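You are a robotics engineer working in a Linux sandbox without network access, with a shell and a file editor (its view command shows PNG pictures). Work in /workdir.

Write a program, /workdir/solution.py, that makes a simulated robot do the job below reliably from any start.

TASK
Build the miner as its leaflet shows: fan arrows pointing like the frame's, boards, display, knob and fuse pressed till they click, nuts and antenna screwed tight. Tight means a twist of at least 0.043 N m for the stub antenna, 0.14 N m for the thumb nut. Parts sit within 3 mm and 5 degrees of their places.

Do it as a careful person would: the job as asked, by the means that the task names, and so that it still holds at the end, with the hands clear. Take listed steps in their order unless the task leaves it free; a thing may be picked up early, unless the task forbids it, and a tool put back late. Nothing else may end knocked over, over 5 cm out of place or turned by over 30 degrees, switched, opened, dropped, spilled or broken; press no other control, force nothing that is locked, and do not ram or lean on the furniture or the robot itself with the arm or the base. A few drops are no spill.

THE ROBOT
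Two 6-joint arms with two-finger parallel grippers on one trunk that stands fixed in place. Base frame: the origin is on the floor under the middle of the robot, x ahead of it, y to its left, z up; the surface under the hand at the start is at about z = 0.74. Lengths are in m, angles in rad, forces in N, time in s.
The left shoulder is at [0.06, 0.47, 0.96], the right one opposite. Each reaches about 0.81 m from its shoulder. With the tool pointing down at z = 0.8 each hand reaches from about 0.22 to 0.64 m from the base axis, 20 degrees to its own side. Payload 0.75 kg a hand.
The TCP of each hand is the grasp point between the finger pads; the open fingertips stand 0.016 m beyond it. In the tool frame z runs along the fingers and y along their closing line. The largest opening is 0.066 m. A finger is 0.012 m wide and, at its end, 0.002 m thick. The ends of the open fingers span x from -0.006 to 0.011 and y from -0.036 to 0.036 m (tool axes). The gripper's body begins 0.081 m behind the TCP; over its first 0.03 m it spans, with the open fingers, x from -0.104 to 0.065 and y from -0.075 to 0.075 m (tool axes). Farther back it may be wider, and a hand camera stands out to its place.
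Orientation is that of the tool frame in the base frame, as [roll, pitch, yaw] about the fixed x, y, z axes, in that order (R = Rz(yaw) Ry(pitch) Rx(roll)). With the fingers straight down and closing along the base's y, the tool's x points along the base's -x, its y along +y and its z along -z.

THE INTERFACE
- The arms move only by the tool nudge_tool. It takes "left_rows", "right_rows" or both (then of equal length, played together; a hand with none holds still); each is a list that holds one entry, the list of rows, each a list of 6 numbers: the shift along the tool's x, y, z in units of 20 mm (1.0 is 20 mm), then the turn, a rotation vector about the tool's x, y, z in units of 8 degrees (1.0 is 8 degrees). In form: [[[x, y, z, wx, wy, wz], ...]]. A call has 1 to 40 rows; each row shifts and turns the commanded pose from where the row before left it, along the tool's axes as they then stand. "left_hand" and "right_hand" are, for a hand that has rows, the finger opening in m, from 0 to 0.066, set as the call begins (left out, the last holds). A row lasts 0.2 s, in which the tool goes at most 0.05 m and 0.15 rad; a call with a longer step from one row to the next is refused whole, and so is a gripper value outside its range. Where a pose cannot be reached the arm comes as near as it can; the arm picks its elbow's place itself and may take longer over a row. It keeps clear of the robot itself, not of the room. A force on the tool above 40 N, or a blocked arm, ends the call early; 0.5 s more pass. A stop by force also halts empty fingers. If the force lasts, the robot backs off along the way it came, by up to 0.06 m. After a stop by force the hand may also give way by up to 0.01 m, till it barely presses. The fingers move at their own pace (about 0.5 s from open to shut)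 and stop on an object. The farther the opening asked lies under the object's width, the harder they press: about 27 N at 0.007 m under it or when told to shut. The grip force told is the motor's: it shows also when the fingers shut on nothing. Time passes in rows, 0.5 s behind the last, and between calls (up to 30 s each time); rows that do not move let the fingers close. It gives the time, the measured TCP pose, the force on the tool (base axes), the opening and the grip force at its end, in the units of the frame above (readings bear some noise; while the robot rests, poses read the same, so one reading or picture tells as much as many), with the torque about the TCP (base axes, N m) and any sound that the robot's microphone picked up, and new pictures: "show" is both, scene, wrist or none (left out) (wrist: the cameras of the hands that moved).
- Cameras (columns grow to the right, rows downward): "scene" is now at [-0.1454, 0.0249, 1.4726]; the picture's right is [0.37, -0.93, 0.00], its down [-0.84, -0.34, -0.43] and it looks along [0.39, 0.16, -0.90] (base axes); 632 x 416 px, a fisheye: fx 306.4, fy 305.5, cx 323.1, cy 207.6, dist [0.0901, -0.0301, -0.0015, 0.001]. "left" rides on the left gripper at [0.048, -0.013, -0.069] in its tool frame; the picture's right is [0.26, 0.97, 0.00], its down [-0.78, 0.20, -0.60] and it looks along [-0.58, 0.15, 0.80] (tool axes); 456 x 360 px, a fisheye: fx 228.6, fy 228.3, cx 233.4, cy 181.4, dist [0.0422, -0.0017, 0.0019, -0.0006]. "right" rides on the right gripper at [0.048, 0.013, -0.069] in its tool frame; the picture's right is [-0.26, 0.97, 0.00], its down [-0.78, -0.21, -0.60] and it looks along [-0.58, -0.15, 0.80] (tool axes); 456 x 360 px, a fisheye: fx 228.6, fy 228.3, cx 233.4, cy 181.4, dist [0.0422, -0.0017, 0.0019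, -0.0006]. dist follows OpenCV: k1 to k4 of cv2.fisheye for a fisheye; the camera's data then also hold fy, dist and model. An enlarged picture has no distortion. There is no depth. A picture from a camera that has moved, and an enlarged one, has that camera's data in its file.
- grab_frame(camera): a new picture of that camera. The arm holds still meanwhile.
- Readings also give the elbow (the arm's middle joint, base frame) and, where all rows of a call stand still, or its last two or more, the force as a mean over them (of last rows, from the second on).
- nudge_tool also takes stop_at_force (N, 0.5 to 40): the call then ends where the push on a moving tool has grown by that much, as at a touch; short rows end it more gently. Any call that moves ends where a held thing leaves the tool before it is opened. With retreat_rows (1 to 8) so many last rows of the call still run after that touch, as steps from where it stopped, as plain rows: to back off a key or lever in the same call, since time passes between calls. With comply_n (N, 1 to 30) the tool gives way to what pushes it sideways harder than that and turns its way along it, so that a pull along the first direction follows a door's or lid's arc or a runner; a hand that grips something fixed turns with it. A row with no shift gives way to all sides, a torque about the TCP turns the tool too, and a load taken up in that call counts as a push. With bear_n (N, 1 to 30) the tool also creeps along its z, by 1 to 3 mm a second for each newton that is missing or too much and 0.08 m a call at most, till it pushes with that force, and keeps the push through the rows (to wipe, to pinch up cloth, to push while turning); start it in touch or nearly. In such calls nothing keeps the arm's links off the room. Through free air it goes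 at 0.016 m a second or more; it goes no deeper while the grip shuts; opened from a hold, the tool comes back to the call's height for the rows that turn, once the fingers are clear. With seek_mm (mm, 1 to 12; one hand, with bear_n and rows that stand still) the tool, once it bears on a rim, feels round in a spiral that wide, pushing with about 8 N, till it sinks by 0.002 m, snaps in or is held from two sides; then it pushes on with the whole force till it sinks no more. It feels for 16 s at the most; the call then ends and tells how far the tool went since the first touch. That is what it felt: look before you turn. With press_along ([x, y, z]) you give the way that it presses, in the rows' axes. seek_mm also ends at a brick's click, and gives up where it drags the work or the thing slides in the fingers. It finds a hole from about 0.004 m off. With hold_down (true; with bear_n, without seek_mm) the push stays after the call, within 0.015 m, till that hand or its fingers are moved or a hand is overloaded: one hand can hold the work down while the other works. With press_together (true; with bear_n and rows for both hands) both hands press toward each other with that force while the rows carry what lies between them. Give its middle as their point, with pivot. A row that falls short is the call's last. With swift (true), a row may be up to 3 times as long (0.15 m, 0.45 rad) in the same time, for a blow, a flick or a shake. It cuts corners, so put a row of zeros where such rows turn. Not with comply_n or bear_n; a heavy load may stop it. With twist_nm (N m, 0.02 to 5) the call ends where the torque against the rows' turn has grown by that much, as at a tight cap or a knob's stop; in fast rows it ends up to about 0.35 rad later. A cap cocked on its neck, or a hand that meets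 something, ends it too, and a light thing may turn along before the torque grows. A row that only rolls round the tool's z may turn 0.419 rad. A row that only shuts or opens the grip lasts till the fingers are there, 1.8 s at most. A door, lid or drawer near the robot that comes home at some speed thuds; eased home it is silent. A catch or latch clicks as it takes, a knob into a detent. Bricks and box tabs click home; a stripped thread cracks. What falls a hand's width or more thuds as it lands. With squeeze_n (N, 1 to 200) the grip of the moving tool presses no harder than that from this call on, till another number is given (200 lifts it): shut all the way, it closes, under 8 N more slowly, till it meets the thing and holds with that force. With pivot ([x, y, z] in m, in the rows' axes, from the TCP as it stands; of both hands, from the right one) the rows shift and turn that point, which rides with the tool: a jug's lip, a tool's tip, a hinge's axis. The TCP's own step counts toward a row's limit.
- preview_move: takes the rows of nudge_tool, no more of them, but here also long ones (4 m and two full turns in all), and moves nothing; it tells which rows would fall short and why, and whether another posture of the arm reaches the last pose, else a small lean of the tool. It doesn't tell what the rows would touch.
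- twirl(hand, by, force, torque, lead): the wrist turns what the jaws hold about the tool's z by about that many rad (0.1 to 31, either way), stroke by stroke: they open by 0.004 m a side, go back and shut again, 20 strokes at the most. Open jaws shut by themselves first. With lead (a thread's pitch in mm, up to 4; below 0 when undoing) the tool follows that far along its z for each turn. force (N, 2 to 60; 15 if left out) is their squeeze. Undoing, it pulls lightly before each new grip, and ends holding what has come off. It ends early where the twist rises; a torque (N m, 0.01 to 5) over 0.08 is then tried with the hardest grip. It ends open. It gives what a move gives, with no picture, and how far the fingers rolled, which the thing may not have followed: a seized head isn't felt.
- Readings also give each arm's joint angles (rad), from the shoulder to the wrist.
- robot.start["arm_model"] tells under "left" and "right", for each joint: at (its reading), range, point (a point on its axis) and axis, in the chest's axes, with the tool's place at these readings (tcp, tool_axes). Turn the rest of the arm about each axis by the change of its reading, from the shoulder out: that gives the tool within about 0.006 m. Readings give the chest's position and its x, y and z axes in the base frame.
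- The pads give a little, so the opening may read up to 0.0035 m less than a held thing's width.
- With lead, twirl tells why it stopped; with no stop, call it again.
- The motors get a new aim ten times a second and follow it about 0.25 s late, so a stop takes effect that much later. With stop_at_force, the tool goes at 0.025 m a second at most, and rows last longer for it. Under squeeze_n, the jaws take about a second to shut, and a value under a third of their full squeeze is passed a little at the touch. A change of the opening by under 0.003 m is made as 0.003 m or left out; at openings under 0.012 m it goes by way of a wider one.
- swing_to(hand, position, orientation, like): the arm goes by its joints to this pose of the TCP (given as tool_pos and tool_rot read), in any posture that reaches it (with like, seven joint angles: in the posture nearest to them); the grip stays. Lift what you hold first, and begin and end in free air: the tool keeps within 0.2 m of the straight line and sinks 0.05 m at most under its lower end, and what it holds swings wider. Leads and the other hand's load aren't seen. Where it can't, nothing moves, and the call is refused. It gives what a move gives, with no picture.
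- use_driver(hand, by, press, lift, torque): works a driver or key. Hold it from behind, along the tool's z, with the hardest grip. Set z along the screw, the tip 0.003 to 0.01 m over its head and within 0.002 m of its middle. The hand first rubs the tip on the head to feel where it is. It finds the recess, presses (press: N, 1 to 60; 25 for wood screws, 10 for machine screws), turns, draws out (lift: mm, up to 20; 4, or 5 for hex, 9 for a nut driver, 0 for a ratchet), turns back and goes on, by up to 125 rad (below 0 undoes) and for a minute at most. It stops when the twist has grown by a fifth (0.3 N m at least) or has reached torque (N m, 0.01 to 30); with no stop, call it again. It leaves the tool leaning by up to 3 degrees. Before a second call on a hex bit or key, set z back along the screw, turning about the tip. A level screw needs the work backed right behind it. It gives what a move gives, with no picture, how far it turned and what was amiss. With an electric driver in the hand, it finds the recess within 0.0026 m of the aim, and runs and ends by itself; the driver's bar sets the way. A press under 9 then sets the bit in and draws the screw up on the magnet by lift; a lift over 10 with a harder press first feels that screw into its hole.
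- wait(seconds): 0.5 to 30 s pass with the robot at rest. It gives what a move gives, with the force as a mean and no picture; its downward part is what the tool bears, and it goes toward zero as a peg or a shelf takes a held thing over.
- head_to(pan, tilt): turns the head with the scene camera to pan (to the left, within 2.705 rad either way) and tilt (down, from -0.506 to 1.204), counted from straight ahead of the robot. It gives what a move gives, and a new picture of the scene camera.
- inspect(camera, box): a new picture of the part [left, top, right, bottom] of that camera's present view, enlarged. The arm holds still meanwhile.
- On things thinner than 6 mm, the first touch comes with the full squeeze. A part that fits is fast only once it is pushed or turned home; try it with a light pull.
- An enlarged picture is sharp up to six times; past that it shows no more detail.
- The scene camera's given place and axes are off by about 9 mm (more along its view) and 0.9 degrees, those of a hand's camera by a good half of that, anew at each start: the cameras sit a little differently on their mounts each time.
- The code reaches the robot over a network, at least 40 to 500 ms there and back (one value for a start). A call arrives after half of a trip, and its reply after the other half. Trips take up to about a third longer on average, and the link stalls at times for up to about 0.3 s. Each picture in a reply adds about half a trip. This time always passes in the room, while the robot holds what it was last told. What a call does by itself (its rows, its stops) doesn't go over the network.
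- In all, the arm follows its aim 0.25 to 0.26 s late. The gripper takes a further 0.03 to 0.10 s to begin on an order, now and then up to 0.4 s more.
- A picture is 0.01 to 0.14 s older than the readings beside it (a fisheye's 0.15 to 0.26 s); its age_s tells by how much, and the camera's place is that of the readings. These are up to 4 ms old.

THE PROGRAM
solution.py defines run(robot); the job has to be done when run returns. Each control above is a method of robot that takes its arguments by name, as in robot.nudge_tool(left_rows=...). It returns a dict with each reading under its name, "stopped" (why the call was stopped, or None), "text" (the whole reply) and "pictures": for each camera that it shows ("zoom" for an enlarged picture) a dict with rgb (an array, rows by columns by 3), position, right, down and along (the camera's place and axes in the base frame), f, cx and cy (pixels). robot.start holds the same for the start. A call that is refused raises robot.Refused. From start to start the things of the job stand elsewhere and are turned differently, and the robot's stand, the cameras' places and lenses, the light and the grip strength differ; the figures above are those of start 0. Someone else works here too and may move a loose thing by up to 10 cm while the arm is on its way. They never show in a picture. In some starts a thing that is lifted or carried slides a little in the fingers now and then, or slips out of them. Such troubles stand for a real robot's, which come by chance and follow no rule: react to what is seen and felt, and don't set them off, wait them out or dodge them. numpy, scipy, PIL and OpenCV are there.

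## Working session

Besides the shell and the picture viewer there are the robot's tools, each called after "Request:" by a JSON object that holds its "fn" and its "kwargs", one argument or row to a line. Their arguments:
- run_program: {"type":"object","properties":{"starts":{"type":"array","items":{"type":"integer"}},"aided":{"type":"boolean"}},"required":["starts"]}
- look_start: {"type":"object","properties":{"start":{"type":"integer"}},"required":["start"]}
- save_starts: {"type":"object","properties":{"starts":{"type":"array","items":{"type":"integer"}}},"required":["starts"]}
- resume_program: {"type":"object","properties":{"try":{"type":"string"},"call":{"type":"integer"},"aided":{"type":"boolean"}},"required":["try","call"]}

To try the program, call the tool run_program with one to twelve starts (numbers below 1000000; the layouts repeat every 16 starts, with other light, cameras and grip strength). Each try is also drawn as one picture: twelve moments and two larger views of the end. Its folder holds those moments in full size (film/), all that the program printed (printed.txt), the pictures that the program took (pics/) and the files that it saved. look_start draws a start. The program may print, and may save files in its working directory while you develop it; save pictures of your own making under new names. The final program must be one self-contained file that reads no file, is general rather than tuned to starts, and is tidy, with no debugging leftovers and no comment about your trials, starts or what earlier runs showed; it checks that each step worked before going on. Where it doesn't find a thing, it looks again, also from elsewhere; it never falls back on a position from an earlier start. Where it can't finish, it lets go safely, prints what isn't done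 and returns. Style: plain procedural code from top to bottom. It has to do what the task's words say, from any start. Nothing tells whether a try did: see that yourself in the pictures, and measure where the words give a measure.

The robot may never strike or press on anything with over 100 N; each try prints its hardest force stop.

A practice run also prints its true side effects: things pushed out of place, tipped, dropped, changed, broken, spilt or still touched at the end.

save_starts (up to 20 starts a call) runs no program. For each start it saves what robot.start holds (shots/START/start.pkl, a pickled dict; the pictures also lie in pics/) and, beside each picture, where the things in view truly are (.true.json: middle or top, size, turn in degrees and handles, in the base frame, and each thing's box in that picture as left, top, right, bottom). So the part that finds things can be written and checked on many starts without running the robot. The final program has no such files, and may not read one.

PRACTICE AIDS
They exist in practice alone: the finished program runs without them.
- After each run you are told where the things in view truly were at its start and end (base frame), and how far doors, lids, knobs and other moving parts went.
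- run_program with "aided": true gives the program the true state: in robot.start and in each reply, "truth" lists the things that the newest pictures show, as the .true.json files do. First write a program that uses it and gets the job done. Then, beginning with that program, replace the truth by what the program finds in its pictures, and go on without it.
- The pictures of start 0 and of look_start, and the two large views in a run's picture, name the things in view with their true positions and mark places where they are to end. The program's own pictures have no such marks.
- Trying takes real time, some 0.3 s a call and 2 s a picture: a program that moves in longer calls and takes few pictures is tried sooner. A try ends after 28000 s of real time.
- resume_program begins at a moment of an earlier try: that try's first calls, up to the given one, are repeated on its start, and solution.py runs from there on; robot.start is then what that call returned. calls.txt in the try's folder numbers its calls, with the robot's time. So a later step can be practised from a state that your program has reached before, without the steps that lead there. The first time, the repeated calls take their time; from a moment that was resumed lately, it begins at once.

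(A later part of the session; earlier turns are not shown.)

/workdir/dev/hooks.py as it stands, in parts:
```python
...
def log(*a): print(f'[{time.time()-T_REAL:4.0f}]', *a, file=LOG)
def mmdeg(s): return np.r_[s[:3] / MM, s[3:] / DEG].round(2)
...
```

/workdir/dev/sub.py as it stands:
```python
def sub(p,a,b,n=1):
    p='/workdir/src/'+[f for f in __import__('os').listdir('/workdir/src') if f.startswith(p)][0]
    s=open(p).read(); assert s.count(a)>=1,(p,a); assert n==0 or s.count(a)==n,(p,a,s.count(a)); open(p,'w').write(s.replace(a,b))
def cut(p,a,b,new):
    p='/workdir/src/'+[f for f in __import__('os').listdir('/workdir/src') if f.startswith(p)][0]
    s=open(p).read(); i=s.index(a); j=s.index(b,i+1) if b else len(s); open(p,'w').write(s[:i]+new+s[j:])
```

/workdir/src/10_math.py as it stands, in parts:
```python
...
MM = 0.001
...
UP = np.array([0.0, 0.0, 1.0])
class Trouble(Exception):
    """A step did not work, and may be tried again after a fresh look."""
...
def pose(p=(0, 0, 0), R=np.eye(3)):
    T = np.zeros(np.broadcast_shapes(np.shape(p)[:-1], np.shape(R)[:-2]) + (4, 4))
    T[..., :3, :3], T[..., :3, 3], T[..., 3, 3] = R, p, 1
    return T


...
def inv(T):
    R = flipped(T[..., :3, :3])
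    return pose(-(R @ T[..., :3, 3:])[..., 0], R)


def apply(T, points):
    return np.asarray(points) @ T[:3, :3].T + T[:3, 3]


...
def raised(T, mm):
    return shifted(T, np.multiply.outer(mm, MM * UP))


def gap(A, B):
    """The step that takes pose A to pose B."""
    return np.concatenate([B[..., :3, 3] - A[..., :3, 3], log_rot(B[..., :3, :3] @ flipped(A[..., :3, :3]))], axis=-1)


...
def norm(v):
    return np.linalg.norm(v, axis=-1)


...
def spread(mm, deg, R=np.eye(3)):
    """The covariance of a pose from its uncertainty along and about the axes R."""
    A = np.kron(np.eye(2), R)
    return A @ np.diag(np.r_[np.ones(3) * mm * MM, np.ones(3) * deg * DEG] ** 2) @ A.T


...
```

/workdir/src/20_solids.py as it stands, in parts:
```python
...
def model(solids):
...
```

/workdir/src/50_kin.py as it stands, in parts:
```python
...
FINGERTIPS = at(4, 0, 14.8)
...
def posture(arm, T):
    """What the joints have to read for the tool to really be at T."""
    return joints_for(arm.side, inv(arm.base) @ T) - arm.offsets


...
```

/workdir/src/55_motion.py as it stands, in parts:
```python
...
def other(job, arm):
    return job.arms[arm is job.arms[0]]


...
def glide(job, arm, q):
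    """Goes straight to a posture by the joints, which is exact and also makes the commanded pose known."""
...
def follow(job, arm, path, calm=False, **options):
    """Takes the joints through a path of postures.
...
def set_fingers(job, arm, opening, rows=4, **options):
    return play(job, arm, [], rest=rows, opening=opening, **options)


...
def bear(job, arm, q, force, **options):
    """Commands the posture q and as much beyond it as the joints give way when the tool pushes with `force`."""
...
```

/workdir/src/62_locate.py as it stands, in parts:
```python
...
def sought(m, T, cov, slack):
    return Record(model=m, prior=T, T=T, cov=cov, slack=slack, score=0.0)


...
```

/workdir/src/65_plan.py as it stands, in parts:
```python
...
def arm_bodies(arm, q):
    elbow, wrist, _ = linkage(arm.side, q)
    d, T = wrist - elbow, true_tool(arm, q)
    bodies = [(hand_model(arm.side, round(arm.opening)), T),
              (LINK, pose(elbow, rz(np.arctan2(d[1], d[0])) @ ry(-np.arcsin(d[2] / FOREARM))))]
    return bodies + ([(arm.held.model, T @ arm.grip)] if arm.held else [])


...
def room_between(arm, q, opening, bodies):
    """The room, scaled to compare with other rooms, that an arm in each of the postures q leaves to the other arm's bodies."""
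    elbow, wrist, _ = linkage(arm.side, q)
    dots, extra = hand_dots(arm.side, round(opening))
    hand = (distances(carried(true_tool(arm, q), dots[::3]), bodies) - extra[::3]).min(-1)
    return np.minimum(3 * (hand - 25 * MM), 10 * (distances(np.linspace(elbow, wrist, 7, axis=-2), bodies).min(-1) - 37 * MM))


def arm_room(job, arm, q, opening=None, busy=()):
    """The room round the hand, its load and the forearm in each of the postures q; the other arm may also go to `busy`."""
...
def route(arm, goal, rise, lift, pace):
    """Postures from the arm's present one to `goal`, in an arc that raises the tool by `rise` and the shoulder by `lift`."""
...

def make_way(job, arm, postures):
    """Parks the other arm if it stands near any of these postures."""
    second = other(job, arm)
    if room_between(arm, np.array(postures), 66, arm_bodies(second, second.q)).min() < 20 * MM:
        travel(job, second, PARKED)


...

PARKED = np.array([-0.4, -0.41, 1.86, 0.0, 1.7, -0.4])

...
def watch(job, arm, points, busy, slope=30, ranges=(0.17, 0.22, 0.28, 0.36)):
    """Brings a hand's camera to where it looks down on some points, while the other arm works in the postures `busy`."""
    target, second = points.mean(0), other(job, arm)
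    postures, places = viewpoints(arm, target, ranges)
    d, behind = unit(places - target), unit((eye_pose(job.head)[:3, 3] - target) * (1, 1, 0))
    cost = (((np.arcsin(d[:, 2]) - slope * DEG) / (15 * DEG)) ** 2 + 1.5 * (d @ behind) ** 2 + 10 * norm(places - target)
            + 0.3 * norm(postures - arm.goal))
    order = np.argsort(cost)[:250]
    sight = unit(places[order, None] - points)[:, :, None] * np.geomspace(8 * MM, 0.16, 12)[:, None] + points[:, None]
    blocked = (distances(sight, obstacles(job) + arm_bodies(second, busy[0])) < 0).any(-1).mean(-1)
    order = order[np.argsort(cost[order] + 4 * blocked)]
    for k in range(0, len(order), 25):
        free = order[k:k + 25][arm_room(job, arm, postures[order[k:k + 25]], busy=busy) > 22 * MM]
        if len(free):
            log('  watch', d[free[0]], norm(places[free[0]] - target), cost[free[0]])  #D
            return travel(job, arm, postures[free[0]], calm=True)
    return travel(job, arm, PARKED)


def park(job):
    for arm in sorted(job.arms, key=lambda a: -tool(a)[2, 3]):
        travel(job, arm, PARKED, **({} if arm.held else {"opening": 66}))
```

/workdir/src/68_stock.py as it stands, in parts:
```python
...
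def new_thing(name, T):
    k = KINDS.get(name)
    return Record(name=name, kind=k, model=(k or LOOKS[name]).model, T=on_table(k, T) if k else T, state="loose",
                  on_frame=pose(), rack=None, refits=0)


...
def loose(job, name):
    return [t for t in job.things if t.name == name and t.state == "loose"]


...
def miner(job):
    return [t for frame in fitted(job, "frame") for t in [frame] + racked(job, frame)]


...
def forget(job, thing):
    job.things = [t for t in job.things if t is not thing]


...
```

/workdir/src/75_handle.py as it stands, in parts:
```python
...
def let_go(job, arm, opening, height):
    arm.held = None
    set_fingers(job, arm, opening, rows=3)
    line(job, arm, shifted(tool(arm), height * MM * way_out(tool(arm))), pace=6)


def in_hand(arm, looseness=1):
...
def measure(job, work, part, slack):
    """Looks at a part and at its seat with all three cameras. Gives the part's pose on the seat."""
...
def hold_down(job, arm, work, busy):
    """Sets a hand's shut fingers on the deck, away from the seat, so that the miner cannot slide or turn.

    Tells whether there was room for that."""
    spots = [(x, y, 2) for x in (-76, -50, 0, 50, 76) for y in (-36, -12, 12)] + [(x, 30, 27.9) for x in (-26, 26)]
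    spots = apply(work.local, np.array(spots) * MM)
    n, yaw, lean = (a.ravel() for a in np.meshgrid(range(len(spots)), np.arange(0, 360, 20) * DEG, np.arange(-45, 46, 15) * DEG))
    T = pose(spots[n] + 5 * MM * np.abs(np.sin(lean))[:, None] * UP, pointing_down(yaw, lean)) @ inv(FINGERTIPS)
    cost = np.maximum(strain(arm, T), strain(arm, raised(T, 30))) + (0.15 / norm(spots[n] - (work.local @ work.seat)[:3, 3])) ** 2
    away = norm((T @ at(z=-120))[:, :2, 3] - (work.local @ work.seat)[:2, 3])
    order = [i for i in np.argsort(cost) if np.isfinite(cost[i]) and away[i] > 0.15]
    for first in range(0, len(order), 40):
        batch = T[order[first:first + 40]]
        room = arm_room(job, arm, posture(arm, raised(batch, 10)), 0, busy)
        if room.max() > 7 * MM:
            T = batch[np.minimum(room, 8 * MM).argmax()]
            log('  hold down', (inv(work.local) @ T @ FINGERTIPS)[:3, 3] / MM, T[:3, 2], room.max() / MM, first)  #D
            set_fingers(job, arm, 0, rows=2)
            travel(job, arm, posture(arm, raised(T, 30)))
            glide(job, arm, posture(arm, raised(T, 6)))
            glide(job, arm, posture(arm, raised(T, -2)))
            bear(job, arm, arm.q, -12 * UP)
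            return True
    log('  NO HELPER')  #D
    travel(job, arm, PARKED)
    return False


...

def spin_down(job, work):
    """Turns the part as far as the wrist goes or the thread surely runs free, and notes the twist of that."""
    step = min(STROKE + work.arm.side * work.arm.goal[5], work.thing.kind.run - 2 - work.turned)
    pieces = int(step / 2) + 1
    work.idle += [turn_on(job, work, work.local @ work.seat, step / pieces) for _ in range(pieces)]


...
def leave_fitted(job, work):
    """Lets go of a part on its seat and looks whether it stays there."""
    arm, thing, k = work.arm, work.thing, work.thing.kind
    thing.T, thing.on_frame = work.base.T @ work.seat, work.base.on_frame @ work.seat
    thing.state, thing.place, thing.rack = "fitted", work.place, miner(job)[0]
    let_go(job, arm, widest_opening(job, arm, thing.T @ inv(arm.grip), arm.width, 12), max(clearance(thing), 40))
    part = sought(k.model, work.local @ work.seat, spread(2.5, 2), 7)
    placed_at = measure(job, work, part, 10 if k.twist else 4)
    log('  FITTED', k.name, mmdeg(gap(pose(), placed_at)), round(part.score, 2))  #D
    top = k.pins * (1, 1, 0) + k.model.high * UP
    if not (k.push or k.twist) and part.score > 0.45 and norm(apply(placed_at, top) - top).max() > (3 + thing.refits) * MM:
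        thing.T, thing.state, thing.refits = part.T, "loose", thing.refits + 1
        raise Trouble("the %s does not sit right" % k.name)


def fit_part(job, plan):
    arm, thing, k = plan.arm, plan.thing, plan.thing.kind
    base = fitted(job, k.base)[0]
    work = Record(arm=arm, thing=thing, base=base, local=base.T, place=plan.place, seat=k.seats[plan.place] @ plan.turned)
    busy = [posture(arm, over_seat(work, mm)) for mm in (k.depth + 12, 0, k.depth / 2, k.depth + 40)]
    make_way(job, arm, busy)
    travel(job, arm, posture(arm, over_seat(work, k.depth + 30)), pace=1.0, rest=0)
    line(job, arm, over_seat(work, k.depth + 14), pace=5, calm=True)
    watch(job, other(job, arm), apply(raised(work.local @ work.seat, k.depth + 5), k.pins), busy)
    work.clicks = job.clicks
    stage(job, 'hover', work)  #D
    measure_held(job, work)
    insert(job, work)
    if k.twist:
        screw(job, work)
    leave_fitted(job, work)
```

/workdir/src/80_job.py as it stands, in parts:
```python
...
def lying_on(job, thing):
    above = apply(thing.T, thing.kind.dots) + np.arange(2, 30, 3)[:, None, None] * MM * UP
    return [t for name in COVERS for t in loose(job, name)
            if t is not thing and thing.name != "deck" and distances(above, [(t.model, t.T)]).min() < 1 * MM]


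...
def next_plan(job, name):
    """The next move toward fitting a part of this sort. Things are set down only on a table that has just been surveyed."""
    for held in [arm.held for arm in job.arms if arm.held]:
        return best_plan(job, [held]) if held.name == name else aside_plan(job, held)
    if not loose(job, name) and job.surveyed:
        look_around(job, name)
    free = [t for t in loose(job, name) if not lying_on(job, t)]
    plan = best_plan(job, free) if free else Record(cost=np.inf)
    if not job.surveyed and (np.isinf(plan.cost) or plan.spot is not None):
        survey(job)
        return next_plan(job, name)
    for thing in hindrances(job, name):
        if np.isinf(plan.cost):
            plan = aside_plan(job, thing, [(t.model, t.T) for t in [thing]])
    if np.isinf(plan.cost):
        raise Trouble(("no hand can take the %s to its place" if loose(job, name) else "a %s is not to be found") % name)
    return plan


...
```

View /workdir/dev/m.jpg

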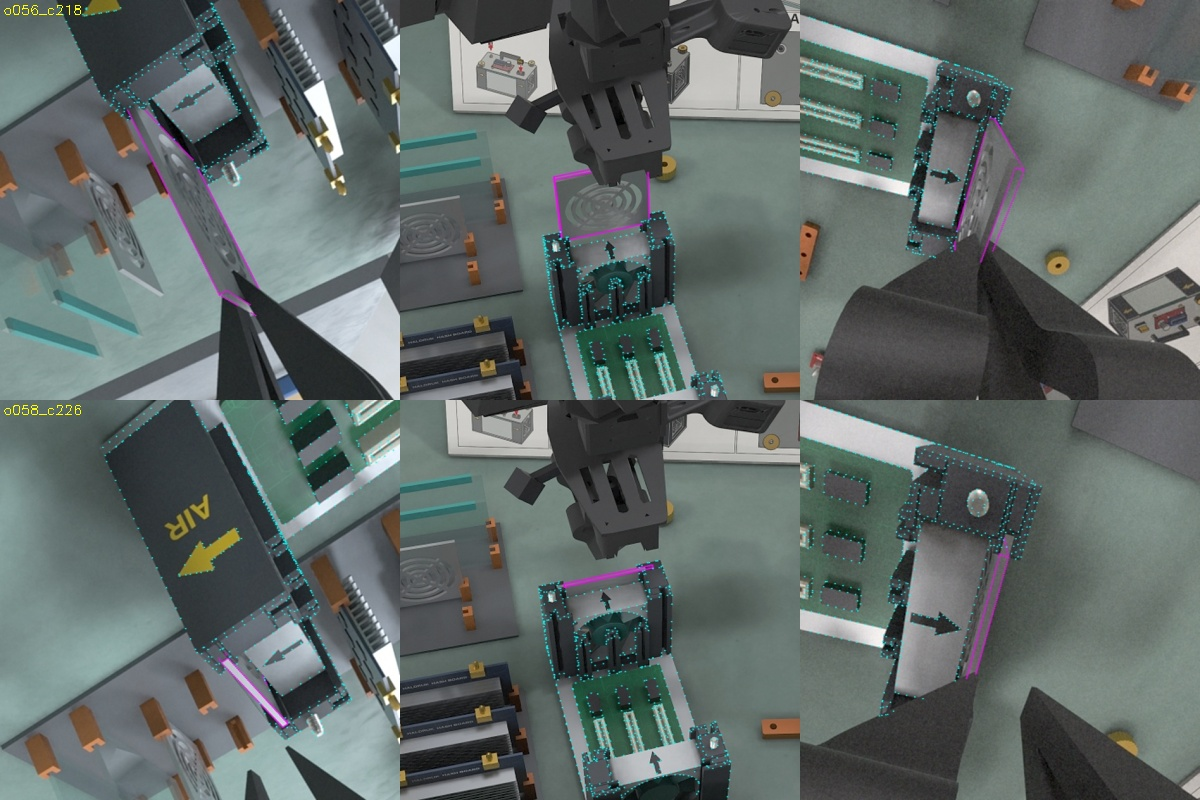

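```bash
cd /workdir && cat src/70_start.py src/62_locate.py && grep -n "travel(\|yielding" src/*.py | grep -v "^src/65"
```

```text
# ---------------------------------------------------------------- getting ready

def new_job(robot):
    job = Record(robot=robot, things=[], scenery=[], lost=[], sightings=[], clicks=0, doubt=4, yielding=False, surveyed=False)
    job.arms = [Record(name=name, side=side, held=None, grasp=0, failed=Counter(), bias=np.zeros(6))
                for name, side in (("left", 1), ("right", -1))]
    take_readings(job, robot.start)
    for arm in job.arms:
        arm.eye = make_eye(arm.name, robot.start["pictures"][arm.name], arm, robot.start)
    for arm in sorted(job.arms, key=lambda a: -a.side * tool_at(a.side, a.q)[1, 3]):
        lose_aim(arm)
        glide(job, arm, PARKED)
    job.head = make_eye("scene", call(job, "head_to", pan=0.0, tilt=0.9)["pictures"]["scene"])
    job.eyes = [arm.eye for arm in job.arms] + [job.head]
    set_calibration(job, np.zeros(42))
    return job


def sight_fingers(job, arm):
    """Finds how the hand's camera sits by looking at the fingers."""
    for opening in (66, 36):
        set_fingers(job, arm, opening)
        m, T = model(finger_solids(arm.opening)), tool(arm)
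        shot = shoot(job, arm.eye, apply(T, np.array([[0, -44, 0], [0, 44, 0]]) * MM))
        tries = [fit(m, moved(T, np.r_[shift * T[:3, 2], 0, 0, 0]), spread(7, 1.2), shot, 16) for shift in (0, -6 * MM, 6 * MM)]
        found = max(tries, key=lambda f: f.score)
        log(arm.name, 'fingers', mmdeg(gap(pose(), inv(T) @ found.T)), [round(f.score, 2) for f in tries]); show('fing', shot, [(m, found.T)])  #D
        if found.score > 0.3:
            record_sighting(job, shot, found, None)
    set_fingers(job, arm, 66, rows=1)


def sight_frame(job, eye, slack):
    """Takes a picture of the frame and keeps the fit for the calibration. Gives its pose in the camera's axes, or None."""
    T = landmark(job, job.mark)
    shot = shoot(job, eye, apply(T, FRAME.outline), slack / 2)
    if shot is None:
        return None
    turns = (0, -3 * DEG, 3 * DEG) if slack > 12 else (0,)
    found = max((fit(FRAME, T @ at(R=rz(a)), spread(slack / 2, slack / 8), shot, slack, veils=hands(job)) for a in turns),
                key=lambda f: f.score)
    log(eye.name, 'frame', mmdeg(gap(T, found.T)), round(found.score, 2), found.count); show('frame', shot, [(FRAME, found.T)])  #D
    if found.score < 0.45 or found.count < 200:
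        return None
    record_sighting(job, shot, found, job.mark)
    r = calibrate(job)
    log('   misfit', r[-1].round(1), r.max().round(1))  #D
    return inv(shot.T) @ found.T


def learn_arm(job, arm, count):
    """Looks at the frame from postures that differ as much as they can. Tells whether it was seen from most of them."""
    postures, _ = viewpoints(arm, landmark(job, job.mark)[:3, 3] + 0.04 * UP, (0.22, 0.28, 0.35))
    postures = postures[:: len(postures) // 300 + 1]
    postures = postures[arm_room(job, arm, postures) > 28 * MM]
    weights = np.array([2, 2, 1.5, 1.5, 1.5, 1])
    chosen = [postures[norm((postures - np.median(postures, axis=0)) * weights).argmin()]]
    while len(chosen) < count:
        chosen.append(postures[np.min([norm((postures - q) * weights) for q in chosen], axis=0).argmax()])
    known, sightings = sum(s.eye is arm.eye and s.mark is not None for s in job.sightings), 0
    for q in chosen[:1] + sorted(chosen[1:], key=lambda q: q[5]):
        travel(job, arm, q, calm=True)
        sightings += sight_frame(job, arm.eye, (34, 20, 14, 8)[min(min(known, 1) + sightings, 3)]) is not None
    travel(job, arm, PARKED)
    return sightings >= count / 2


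def learn_errors(job, frame, views):
    """Takes the frame, where it now stands, as a landmark for calibrating arms and cameras."""
    park(job)
    job.mark, earlier = add_landmark(job, frame.T), list(job.sightings)
    before = sight_frame(job, job.head, 12)
    after = sight_frame(job, job.head, 12) if before is not None and all(learn_arm(job, arm, views) for arm in job.arms) else None
    if after is None or norm(gap(before, after) / np.r_[2 * MM, 2 * MM, 12 * MM, [1.5 * DEG] * 3]) > 1.5:
        job.sightings = earlier
        calibrate(job)
        raise Trouble("the frame has not stayed where it was seen")
    frame.T = landmark(job, job.mark)
# ---------------------------------------------------------------- measuring from several sides

def sought(m, T, cov, slack):
    return Record(model=m, prior=T, T=T, cov=cov, slack=slack, score=0.0)


def camera_doubt(arm, shot, point):
    """How far a camera may disagree with the arm about things near a point."""
    if shot.eye is not arm.eye:
        return spread(1.5, 0.4)
    A = lever(point - shot.T[:3, 3])
    return A @ spread(0.3, 0.15) @ A.T


def evidence(item, shot, cov, others, veils):
    """What one shot says about the step from an item's expected pose: (weight matrix, weighted step, the fit)."""
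    found = fit(item.model, item.T, cov, shot, item.slack, others, veils)
    ray = found.T[:3, 3] - shot.T[:3, 3]
    coarseness = MM / norm(item.model.high - item.model.low)
    depth = np.r_[0.2 * coarseness * ray, 0, 0, 0]
    soften = np.linalg.inv(np.eye(6) + found.info @ (spread(0.12, 0.6 * coarseness / DEG) + np.outer(depth, depth)))
    belief = np.clip((found.score - 0.2) / 0.3, 0.01, 1) ** 2 * min(found.count * coarseness / 1.5, 1)
    return belief * soften @ found.info, belief * soften @ (found.info + np.linalg.inv(cov)) @ gap(item.T, found.T), found


def locate(job, arm, shots, items, around=()):
    """Corrects the poses of the items, as this arm reckons places, by what the shots show.

    Each camera may be a little off, but by the same for all that it shows; a shot that contradicts the rest fades out."""
    n, point, terms = len(items), items[0].T[:3, 3], []
    doubts = [camera_doubt(arm, shot, point) for shot in shots]
    firm = block_diag(*[np.linalg.inv(cov) for cov in [item.cov for item in items] + doubts])
    for k, shot in enumerate(shots):
        for j, item in enumerate(items):
            H, A = np.zeros((6, len(firm))), lever(item.T[:3, 3] - point)
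            H[:, 6 * j:6 * j + 6], H[:, 6 * (n + k):6 * (n + k) + 6] = np.eye(6), A
            others = [(o.model, o.T) for o in items if o is not item] + list(around)
            cov = item.cov + A @ doubts[k] @ A.T
            info, pull, found = evidence(item, shot, cov, others, hands(job))
            surprise = gap(item.prior, found.T) @ np.linalg.solve(np.eye(6) + info @ cov, info) @ gap(item.prior, found.T)
            terms.append(Record(H=H, info=info, pull=pull, step=gap(item.T, found.T), weight=1 / (1 + surprise / 6),
                                found=found, item=item))
    back = np.concatenate([gap(item.T, item.prior) for item in items] + [np.zeros(6 * len(shots))])
    for softness in (100, 30, 15, 12, 12, 12):
        x = np.linalg.solve(firm + sum(t.weight * t.H.T @ t.info @ t.H for t in terms),
                            firm @ back + sum(t.weight * t.H.T @ t.pull for t in terms))
        for t in terms:
            t.weight = 1 / (1 + (t.H @ x - t.step) @ t.info @ (t.H @ x - t.step) / softness)
    for j, item in enumerate(items):
        item.step = x[6 * j:6 * j + 6]
        item.T = moved(item.T, item.step)
        item.score = max([t.found.score for t in terms if t.item is item and t.found.count >= 40 and t.weight > 0.3] + [0.0])
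    log_locate(job, shots, items, terms, around)  #D


src/70_start.py:4:    job = Record(robot=robot, things=[], scenery=[], lost=[], sightings=[], clicks=0, doubt=4, yielding=False, surveyed=False)
src/70_start.py:62:        travel(job, arm, q, calm=True)
src/70_start.py:64:    travel(job, arm, PARKED)
src/75_handle.py:58:    travel(job, arm, over, calm=True, opening=widest_opening(job, arm, true_tool(arm, over), width, 45))
src/75_handle.py:126:    travel(job, arm, over, pace=1.0, calm=True)
src/75_handle.py:299:            travel(job, arm, posture(arm, raised(T, 30)))
src/75_handle.py:305:    travel(job, arm, PARKED)
src/75_handle.py:424:    travel(job, arm, posture(arm, over_seat(work, k.depth + 30)), pace=1.0, rest=0)
```

```bash
cd /workdir && cat src/40_vision.py; grep -n "^def \|^[A-Z_, ]* = " src/10_math.py src/20_solids.py src/50_kin.py src/60_sight.py | cut -d: -f3- | cut -c1-150
```

```text
# ---------------------------------------------------------------- fitting models to pictures

CHANNELS = np.array([[0.5, 0.6, 0.4], [2.0, -2.0, 0.0], [0.8, 0.8, -1.6]], np.float32)


def tones(rgb):
    """Brightness and two colour differences, on a scale that also resolves dark things."""
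    return np.sqrt(np.asarray(rgb, np.float32) / 255 + 0.004) @ CHANNELS.T


def camera_pose(picture):
    u, _, v = np.linalg.svd(np.array([picture["right"], picture["down"], picture["along"]]).T)
    return pose(picture["position"], u @ v)


def make_shot(picture, T):
    """An enlarged picture with the pose T of its camera."""
    return Record(rgb=picture["rgb"], tones=tones(cv2.GaussianBlur(picture["rgb"].astype(np.float32), (0, 0), 0.7)),
                  f=picture["f"], centre=np.array([picture["cx"], picture["cy"]]), T=T,
                  size=np.array(picture["rgb"].shape[1::-1]), smaller={})


def reduced(shot, k):
    if k == 1:
        return shot
    w, h = shot.size // k
    small = cv2.resize(shot.tones[:h * k, :w * k], (int(w), int(h)), interpolation=cv2.INTER_AREA)
    return Record(tones=cv2.GaussianBlur(small, (0, 0), 0.6), f=shot.f / k, centre=(shot.centre + 0.5) / k - 0.5,
                  T=shot.T, size=np.array([w, h]))


def pixels(shot, points):
    c = apply(inv(shot.T), points)
    return shot.centre + shot.f * c[..., :2] / np.maximum(c[..., 2:], 0.005)


def rays(shot, uv):
    """Directions through pixels, scaled to one unit of depth."""
    uv = np.atleast_2d(uv)
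    return np.c_[(uv - shot.centre) / shot.f, np.ones(len(uv))] @ shot.T[:3, :3].T


def on_level(shot, uv, z):
    d = rays(shot, uv)
    return shot.T[:3, 3] + d * ((z - shot.T[2, 3]) / np.minimum(d[:, 2], -1e-3))[:, None]


def cast(scene, shot, uv):
    """Depth, expected colour and owner of what the (model, pose) pairs of a scene show at these pixels."""
    depth, owner = np.full(len(uv), np.inf), np.full(len(uv), -1)
    colour = np.tile(np.array(MAT, float), (len(uv), 1))
    world, panes = rays(shot, uv), []
    u, v = uv.T.copy()
    for k, (m, T) in enumerate(scene):
        corners = pixels(shot, apply(T, m.corners))
        low, high = np.minimum.reduceat(corners, m.first), np.maximum.reduceat(corners, m.first)
        near = np.flatnonzero((uv >= low.min(0)).all(1) & (uv <= high.max(0)).all(1))
        if not len(near):
            continue
        inside = ((u[near] >= low[:, :1]) & (u[near] <= high[:, :1]) & (v[near] >= low[:, 1:]) & (v[near] <= high[:, 1:]))
        eye, local = apply(inv(T), shot.T[:3, 3]), world[near] @ T[:3, :3]
        for j in np.flatnonzero(inside.any(1)):
            s, i = m.solids[j], near[inside[j]]
            slope = s.normals @ local[inside[j]].T
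            t = (s.offsets - s.normals @ eye)[:, None] / np.where(np.abs(slope) < 1e-9, 1e-9, slope)
            entry = np.where(slope < 0, t, -np.inf)
            t_in = entry.max(0)
            hit = (t_in < np.where(slope >= 0, t, np.inf).min(0)) & (t_in > 0) & (t_in < depth[i])
            if s.clear:
                panes.append((i[hit], t_in[hit], s.colour))
            elif hit.any():
                upward = s.normals[entry[:, hit].argmax(0)] @ T[2, :3]
                i = i[hit]
                depth[i], owner[i] = t_in[hit], k
                colour[i] = s.colour * (0.5 + 0.5 * np.maximum(upward, 0) ** 3)[:, None]
    for i, t, tint in panes:
        i = i[t < depth[i]]
        colour[i] = 0.8 * colour[i] + 0.2 * tint
    return depth, colour, owner


def edge_samples(m, T, shot, others=(), count=700, veils=()):
    """Points on the edges that the picture should show, with their normals and expected change of tone."""
    eye = apply(inv(T), shot.T[:3, 3]) - m.starts
    front_a, front_b = (m.face_a * eye).sum(1) > 0, (m.face_b * eye).sum(1) > 0
    grazing = m.painted.any(1) & (np.abs((m.painted * unit(eye)).sum(1)) < 0.3)
    edges = np.flatnonzero(((front_a != front_b) | (front_a & m.sharp)) & ~grazing)
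    a, b = pixels(shot, apply(T, m.starts[edges])), pixels(shot, apply(T, m.ends[edges]))
    length = np.minimum(norm(b - a), 3 * shot.size[0])
    length *= (np.maximum(a, b) > 0).all(1) & (np.minimum(a, b) < shot.size).all(1)
    marks = np.arange(0.5, length.sum(), max(2.0, length.sum() / (3 * count)))
    j = np.searchsorted(np.cumsum(length), marks)
    t = 1 - (np.cumsum(length)[j] - marks) / length[j]
    points = m.starts[edges[j]] + t[:, None] * (m.ends - m.starts)[edges[j]]
    uv, normal = pixels(shot, apply(T, points)), unit((b - a)[j])[:, ::-1] * (1, -1)
    z = apply(inv(shot.T) @ T, points)[:, 2]
    keep = np.flatnonzero((uv > 3).all(1) & (uv < shot.size - 4).all(1) & (z > 0.02))
    uv, normal, z = uv[keep], normal[keep], z[keep]
    depth, colour, owner = cast([(m, T), *others, *veils], shot, np.vstack([uv, uv - 1.2 * normal, uv + 1.2 * normal]))
    before, after = tones(colour).reshape(3, -1, 3)[1:]
    change = after - before
    seen = (depth[:len(uv)] > z - 0.25 * MM - z / shot.f) & (norm(change) > 0.03)
    owner = owner.reshape(3, -1)
    seen &= (owner <= len(others)).all(0)
    seen = np.flatnonzero(seen)
    seen = seen[np.unique(np.linspace(0, len(seen) - 1, min(count, len(seen))).astype(int))]
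    trust, normal = np.minimum(norm(change[seen]) / 0.2, 1.0), normal[seen]
    rarity = (((normal @ normal.T) ** 16) @ trust / (trust.sum() + 1e-9) + 0.02) ** -0.6
    return Record(points=points[keep[seen]], uv=uv[seen], normal=normal, change=unit(change[seen]),
                  trust=trust * rarity * trust.sum() / (trust @ rarity + 1e-9), edge=edges[j[keep[seen]]], t=t[keep[seen]])


def edge_candidates(e, shot, reach):
    """Where the picture has an edge across each sample: (sample, offset in pixels, strength)."""
    steps = np.arange(-reach - 2, reach + 3)
    profile = 0
    for aside in (-1.2, 0, 1.2):
        p = (e.uv + aside * e.normal[:, ::-1] * (1, -1))[:, None] + steps[:, None] * e.normal[:, None]
        profile = profile + cv2.remap(shot.tones, p.astype(np.float32), None, cv2.INTER_LINEAR,
                                      borderMode=cv2.BORDER_REPLICATE) / 3
    slope = (profile[:, 2:] - profile[:, :-2]) / 2
    along = (slope * e.change[:, None]).sum(2)
    size = np.sqrt((slope ** 2 * (1, 0.5, 0.5)).sum(2))
    left, mid, right = size[:, :-2], size[:, 1:-1], size[:, 2:]
    i, s = np.nonzero((mid > left) & (mid >= right) & (mid > 0.006))
    offset = s - reach + 0.5 * (left - right)[i, s] / (left - 2 * mid + right)[i, s]
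    agree = along[i, s + 1] / norm(slope[i, s + 1])
    return i, offset, mid[i, s] ** 2 / (mid[i, s] ** 2 + 0.018 ** 2) * np.clip(0.45 + 0.65 * agree, 0.08, 1)


def edge_slopes(e, T, shot):
    """How far each sample moves along its normal, in pixels, for a step of the pose."""
    world = apply(T, e.points)
    c = apply(inv(shot.T), world)
    g = np.c_[e.normal, -(e.normal * c[:, :2]).sum(1) / c[:, 2]] * (shot.f / c[:, 2:]) @ shot.T[:3, :3].T
    return np.c_[g, np.cross(world - T[:3, 3], g)]


def snap(m, T, shot, prior, cov, reach, others=(), veils=(), count=600):
    """One round of pulling the model's edges onto the picture's within `reach` pixels."""
    e = edge_samples(m, T, shot, others, count, veils)
    total, trust = len(e.uv), e.trust
    if total < 12:
        return Record(T=T, score=0.0, info=np.zeros((6, 6)), count=total)
    J, (i, offset, strength) = edge_slopes(e, T, shot), edge_candidates(e, shot, reach)
    firm, drift, step = np.linalg.inv(cov), gap(prior, T), np.zeros(6)
    share = trust * min(1.0, 150 / total)
    for width in np.r_[np.geomspace(reach / 2.2, 0.7, 9), 0.7, 0.7]:
        match = strength * np.exp(-0.5 * ((offset - (J @ step)[i]) / width) ** 2)
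        weight = match * strength / (np.bincount(i, match * strength, total)[i] + 0.15)
        info = J.T @ (J * (share * np.bincount(i, weight, total))[:, None]) / (2 * width) ** 2
        pull = J.T @ (share * np.bincount(i, weight * offset, total)) / (2 * width) ** 2
        step = np.linalg.solve(info + firm, pull - firm @ drift)
    best = np.zeros(total)
    np.maximum.at(best, i, strength * np.exp(-0.5 * (offset - (J @ step)[i]) ** 2))
    return Record(T=moved(T, step), score=best @ trust / trust.sum(), info=info, count=total)


def slide(m, T, shot, reach, others=(), veils=(), keep=1):
    """The best poses found by shifting the model's outline across the picture by up to `reach` pixels."""
    e = edge_samples(m, T, shot, others, 260, veils)
    if len(e.uv) < 12:
        return []
    low, high = np.round(e.uv).min(0), np.round(e.uv).max(0)
    grid = np.mgrid[low[1] - reach - 1:high[1] + reach + 2, low[0] - reach - 1:high[0] + reach + 2].astype(np.float32)
    patch = cv2.remap(shot.tones, grid[1], grid[0], cv2.INTER_NEAREST, borderMode=cv2.BORDER_REPLICATE)
    slopes = np.concatenate([cv2.Sobel(patch, cv2.CV_32F, a, 1 - a) / 8 for a in (1, 0)], axis=2)
    windows = np.lib.stride_tricks.sliding_window_view(slopes, (2 * reach + 1,) * 2, (0, 1))
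    u, v = (np.round(e.uv) - low + 1).astype(int).T
    wanted = (e.normal[:, :, None] * e.change[:, None]).reshape(-1, 6).astype(np.float32)
    along = np.maximum(np.einsum("ncij,nc->nij", windows[v, u], wanted), 0)
    score = np.tensordot(e.trust, along / (along + 0.03), 1) / e.trust.sum()
    peaks = np.argwhere(score >= cv2.dilate(score, np.ones((5, 5))))
    peaks = peaks[np.argsort(-score[tuple(peaks.T)])[:keep]]
    depth = apply(inv(shot.T) @ T, e.points)[:, 2].mean()
    return [(score[i, j], shifted(T, shot.T[:3, :2] @ (j - reach, i - reach) * depth / shot.f)) for i, j in peaks]


def grain(shot, point):
    """The size of a pixel at a point, in millimetres."""
    return max(apply(inv(shot.T), point)[2], 0.04) / shot.f / MM


def coarse(shot, point, mm):
    """The picture, reduced till a pixel at the point is about `mm` wide."""
    k = int(np.clip(round(mm / grain(shot, point)), 1, 10))
    if k not in shot.smaller:
        shot.smaller[k] = reduced(shot, k)
    return shot.smaller[k]


def fit(m, prior, cov, shot, slack, others=(), veils=()):
    """The pose of a model that is expected near `prior`, at most about `slack` millimetres off."""
    middle, size = apply(prior, m.middle), norm(m.high - m.low) / MM
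    found, pixel = Record(T=prior), min(slack / 5, size / 50)
    if slack > 5 * max(pixel, grain(shot, middle)) or slack > 3:
        small = coarse(shot, middle, min(slack / 12, size / 40))
        pixel = grain(small, middle)
        starts = [T for _, T in slide(m, prior, small, int(slack / pixel) + 2, others, veils, 2)] or [prior]
        found = max((snap(m, T, small, prior, cov, 6, others, veils, 300) for T in starts), key=lambda f: f.score)
    finest = max(grain(shot, middle), 0.16)
    for pixel in np.geomspace(max(pixel, finest), finest, int(np.log2(max(pixel / finest, 1)) + 1.5)):
        found = snap(m, found.T, coarse(shot, middle, pixel), prior, cov, 5, others, veils, 400)
    return snap(m, found.T, coarse(shot, middle, finest), prior, cov, 3, others, veils)


MM = 0.001
DEG = np.pi / 180
TABLE = 0.74
UP = np.array([0.0, 0.0, 1.0])
def turn(axis, angle):
    R = np.zeros(np.shape(angle) + (3, 3))
def rx(angle):
def ry(angle):
def rz(angle):
def exp_rot(v):
def log_rot(R):
def flipped(R):
def pose(p=(0, 0, 0), R=np.eye(3)):
    T = np.zeros(np.broadcast_shapes(np.shape(p)[:-1], np.shape(R)[:-2]) + (4, 4))
def at(x=0, y=0, z=0, R=np.eye(3)):
def inv(T):
    R = flipped(T[..., :3, :3])
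def apply(T, points):
def moved(T, step):
def shifted(T, shift):
def raised(T, mm):
def gap(A, B):
def carried(T, points):
def heading(T):
def tilt(T):
def wrap(a):
def norm(v):
def unit(v):
def spread(mm, deg, R=np.eye(3)):
    A = np.kron(np.eye(2), R)
def lever(arm):
    A = np.eye(6)
def solid(colour, rings, axes="xyz", clear=False):
def prism(colour, outline, w0, w1, axes="xyz"):
def box(colour, x0, x1, y0, y1, z0, z1, bevel=0.0, clear=False):
def rounded(u, v, radius):
def lathe(colour, u, v, profile, axes="xyz", n=20):
def spot(colour, u, v, w, radius, axes="xyz"):
def arrow(colour, u, v, w, length, shaft, head, barb, axes="xyz"):
def socket(colour, x, y, z0, z1, outer, inner, bevel):
def model(solids):
def dotted(m, step):
def placed(m, T):
    R = T[:3, :3]
SHOULDER = np.array([0.06, 0.47, 0.96])
UPPER_ARM = np.array([0.05955, 0.0, 0.3])
FOREARM, HAND = 0.3, 0.2
LOWEST_JOINTS = np.array([-1.9, -1.0, 0.42, -1.6, 0.25, -2.98])
HIGHEST_JOINTS = np.array([1.9, 1.19, 2.7, 1.6, 2.14, 2.98])
SAG = np.array([2.4, 1.7]) * DEG
PLAY = np.array([0.2, 0.7, 0.27, 0.2, 0.15, 0.25]) * DEG
LEAST_STROKE = np.array([0.45, 0.8, 0.6, 0.5, 0.5, 0.5]) * DEG
STROKE = 2.7
STIFFNESS = np.array([80, 215, 230, 60, 85, 20])
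MOST_BIAS = np.r_[4 * MM, 4 * MM, 9 * MM, [1.5 * DEG] * 3]
FINGERTIPS = at(4, 0, 14.8)
def shoulder(side):
def linkage(side, q):
    R = fore @ rx(-side * q[3]) @ ry(q[4]) @ rx(-side * q[5]) @ ry(np.pi / 2)
def tool_at(side, q):
def joints_for(side, T):
    M = flipped(rz(-side * q0) @ ry(q1 + q2 - np.pi / 2)) @ T[..., :3, :3] @ ry(-np.pi / 2)
def true_tool(arm, q):
def posture(arm, T):
def leeway(arm, q):
def sag(side, q):
def pointing_down(yaw, lean=0.0):
def make_eye(name, picture, arm=None, reply=None):
def eye_pose(eye, q=None, mount=None):
    T = moved(eye.mount if mount is None else mount, eye.error)
def wide_pixels(eye, T, points):
def shoot(job, eye, points, margin=10):
    T = eye_pose(eye)
def panorama(job):
def hands(job):
ARM_DOUBT = np.r_[[6 * MM] * 3, [0.5 * DEG] * 3, [2.2 * DEG] * 6]
EYE_DOUBT = np.r_[[7 * MM] * 3, [0.7 * DEG] * 3]
def record_sighting(job, shot, found, mark):
def set_calibration(job, x):
def landmark(job, mark):
def add_landmark(job, T):
def misfits(job, x):
def calibrate(job):
        J = np.array([(misfits(job, x + 1e-6 * d) - r).ravel() / 1e-6 for d in np.eye(len(x))])
```

```bash
cd /workdir
python3 - <<'E'
exec(open('dev/sub.py').read())
cut('65','def make_way(','PARKED = ','''def passes(job, arm, goal, pace=1.4, narrowly=True, **options):
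    """Goes to a posture if there is a way there through free air. Tells whether there was."""
    if not arm.sure:
        glide(job, arm, arm.goal)
    if np.abs(goal - arm.goal).max() < 1e-3 and not options:
        return True
    opening = max(arm.opening, options.get("opening", 0))
    wanted = min(20 * MM, arm_room(job, arm, np.array([arm.goal, goal]), opening).min() - 2 * MM)
    tried = []
    for rise, lift in ((0, 0), (35, 0), (0, 0.12), (70, 0), (40, 0.15), (110, 0), (0, 0.3), (80, 0.2), (40, 0.4), (120, 0.35)):
        path = route(arm, goal, rise, lift, pace)
        tried.append((arm_room(job, arm, np.r_[path, (path[1:] + path[:-1]) / 2], opening).min(), path))
        if tried[-1][0] >= wanted:
            break
    room, path = max(tried, key=lambda t: t[0])
    if room < (min(wanted - 2 * MM, 8 * MM) if narrowly else wanted):
        return False
    follow(job, arm, path, **options)
    return True


def travel(job, arm, goal, **options):
    """Goes to a posture, after parking the other arm if the way is not wide open."""
    if not passes(job, arm, goal, narrowly=False, **options):
        passes(job, other(job, arm), PARKED)
        if not passes(job, arm, goal, **options):
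            raise Trouble("there is no free way for the %s arm" % arm.name)


def make_way(job, arm, postures):
    """Parks the other arm if it stands near any of these postures."""
    second = other(job, arm)
    if room_between(arm, np.array(postures), 66, arm_bodies(second, second.q)).min() < 20 * MM and not passes(job, second, PARKED):
        raise Trouble("the %s arm cannot make way" % second.name)


''')
cut('65','    for k in range(0, len(order), 25):','def park(','''    for k in range(0, len(order), 25):
        for i in order[k:k + 25][arm_room(job, arm, postures[order[k:k + 25]], busy=busy) > 22 * MM][:2]:
            log('  watch', d[i], norm(places[i] - target), cost[i])  #D
            if passes(job, arm, postures[i], calm=True):
                return
    passes(job, arm, PARKED)


''')
sub('70',' yielding=False,','')
sub('75','''        if room.max() > 7 * MM:
            T = batch[np.minimum(room, 8 * MM).argmax()]
            log('  hold down', (inv(work.local) @ T @ FINGERTIPS)[:3, 3] / MM, T[:3, 2], room.max() / MM, first)  #D
            set_fingers(job, arm, 0, rows=2)
            travel(job, arm, posture(arm, raised(T, 30)))
            glide(job, arm, posture(arm, raised(T, 6)))
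            glide(job, arm, posture(arm, raised(T, -2)))
            bear(job, arm, arm.q, -12 * UP)
            return True
    log('  NO HELPER')  #D
    travel(job, arm, PARKED)
    return False
''','''        for press_at in batch[room > 7 * MM][:2]:
            log('  hold down', (inv(work.local) @ press_at @ FINGERTIPS)[:3, 3] / MM, press_at[:3, 2], room.max() / MM, first)  #D
            set_fingers(job, arm, 0, rows=2)
            over = posture(arm, raised(press_at, 30))
            if passes(job, arm, over) or (passes(job, arm, PARKED) and passes(job, arm, over)):
                glide(job, arm, posture(arm, raised(press_at, 6)))
                glide(job, arm, posture(arm, raised(press_at, -2)))
                bear(job, arm, arm.q, -12 * UP)
                return True
    log('  NO HELPER')  #D
    passes(job, arm, PARKED)
    return False
''')
sub('75','''    spin_down(job, work)
    holding = hold_down(job, helper, work, sweep)
    arm.held = None
    forget(job, work.thing)
''','''    arm.held = None
    forget(job, work.thing)
    spin_down(job, work)
    holding = hold_down(job, helper, work, sweep)
''')
cut('75','    part = sought(k.model, work.local @ work.seat, spread(2.5, 2), 7)','def fit_part(','''    top = k.pins * (1, 1, 0) + k.model.high * UP
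    for slack in (7, 3):
        part = sought(k.model, work.local @ work.seat, spread(slack / 3, 2), slack)
        placed_at = measure(job, work, part, 10 if k.twist else 4)
        log('  FITTED' if slack > 3 else '  again', k.name, mmdeg(gap(pose(), placed_at)), round(part.score, 2))  #D
        off = norm(apply(placed_at, top) - top).max() / MM
        if k.push or k.twist or (part.score > 0.45 and off < 3 + thing.refits):
            return
        if slack > 3:
            first = part
    if first.score > 0.45:
        thing.T, thing.state, thing.refits = first.T, "loose", thing.refits + 1
        raise Trouble("the %s does not sit right" % k.name)


''')
sub('80','''    free = [t for t in loose(job, name) if not lying_on(job, t)]
''','''    free = [t for t in loose(job, name) if t.rack is miner(job)[0]] or [t for t in loose(job, name) if not lying_on(job, t)]
''')
sub('68','on_frame=pose(), rack=None, refits=0)','on_frame=pose(), rack=None, place=0, refits=0)')
E
grep -n "seats=\|def kind" src/52_kinds.py | head -3; cat src/60_sight.py | sed -n 1,62p
```

```text
14:def kind(name, m, holds, turns=1, base=None, seats=(), depth=0, pins=((0, 0, 0),), drop=0, rests=(pose(),), push=0, twist=0,
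22:                  seats=np.array(seats), turns=at(R=rz(np.arange(turns) * 2 * np.pi / turns)), depth=depth,
# ---------------------------------------------------------------- taking pictures

def make_eye(name, picture, arm=None, reply=None):
    """A camera. `mount` is where it is said to sit, on its hand or in the room, and `error` what that is off by."""
    mount = camera_pose(picture) if arm is None else inv(read_pose(reply, name)) @ camera_pose(picture)
    lens = {key: picture[key] for key in ("f", "fy", "cx", "cy", "dist")}
    return Record(name=name, arm=arm, mount=mount, error=np.zeros(6), size=np.array(picture["rgb"].shape[1::-1]), **lens)


def eye_pose(eye, q=None, mount=None):
    T = moved(eye.mount if mount is None else mount, eye.error)
    return T if eye.arm is None else true_tool(eye.arm, eye.arm.q if q is None else q) @ T


def wide_pixels(eye, T, points):
    c = apply(inv(T), points)
    off = norm(c[..., :2]) + 1e-9
    angle = np.arctan2(off, c[..., 2])
    bent = angle * (1 + sum(k * angle ** (2 * n + 2) for n, k in enumerate(eye.dist)))
    return (eye.cx, eye.cy) + c[..., :2] * (bent / off)[..., None] * (eye.f, eye.fy)


def shoot(job, eye, points, margin=10):
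    """An enlarged picture of these points with `margin` millimetres round them, or None if they are out of view."""
    T = eye_pose(eye)
    uv = wide_pixels(eye, T, np.atleast_2d(points))
    half = np.ptp(uv, axis=0).max() / 2 + margin * MM * eye.f / norm(points - T[:3, 3]).mean()
    half = np.clip(half, eye.size[0] / 12, 0.4 * eye.size[1])
    centre = (uv.min(0) + uv.max(0)) / 2
    if (centre < 0).any() or (centre > eye.size).any():
        return None
    centre = np.clip(centre, half, eye.size - half)
    area = np.round(np.r_[centre - half, centre + half]).astype(int).tolist()
    picture = call(job, "inspect", camera=eye.name, box=area)["pictures"]["zoom"]
    q = None if eye.arm is None else eye.arm.q.copy()
    mount = eye.mount if eye.arm is None else inv(tool_at(eye.arm.side, q)) @ camera_pose(picture)
    shot = make_shot(picture, eye_pose(eye, q, mount))
    shot.eye, shot.q, shot.mount = eye, q, mount
    return shot


def panorama(job):
    """The head's view of the whole table, put together from enlarged pictures."""
    cell = np.array([(x, y, 0) for x in (-0.15, 0.15) for y in (-0.17, 0.17)])
    tiles = [shoot(job, job.head, cell + (x, y, TABLE), 20) for y in (0.5, 0.17, -0.17, -0.5) for x in (0.68, 0.37)]
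    f = np.median([tile.f for tile in tiles])
    low = np.min([-tile.centre * f / tile.f for tile in tiles], axis=0)
    size = (np.max([(tile.size - 1 - tile.centre) * f / tile.f for tile in tiles], axis=0) - low).astype(int)
    rgb = np.zeros((size[1], size[0], 3), np.uint8)
    for tile in tiles:
        warp = np.c_[np.eye(2) * f / tile.f, -tile.centre * f / tile.f - low]
        cv2.warpAffine(tile.rgb, warp, size.tolist(), rgb, cv2.INTER_LINEAR, cv2.BORDER_TRANSPARENT)
    return make_shot(dict(rgb=rgb, f=f, cx=-low[0], cy=-low[1]), tiles[0].T)


def hands(job):
    """Both hands as (model, pose) pairs."""
    return [(hand_model(arm.side, round(arm.opening)), tool(arm)) for arm in job.arms]


# ---------------------------------------------------------------- calibration
```

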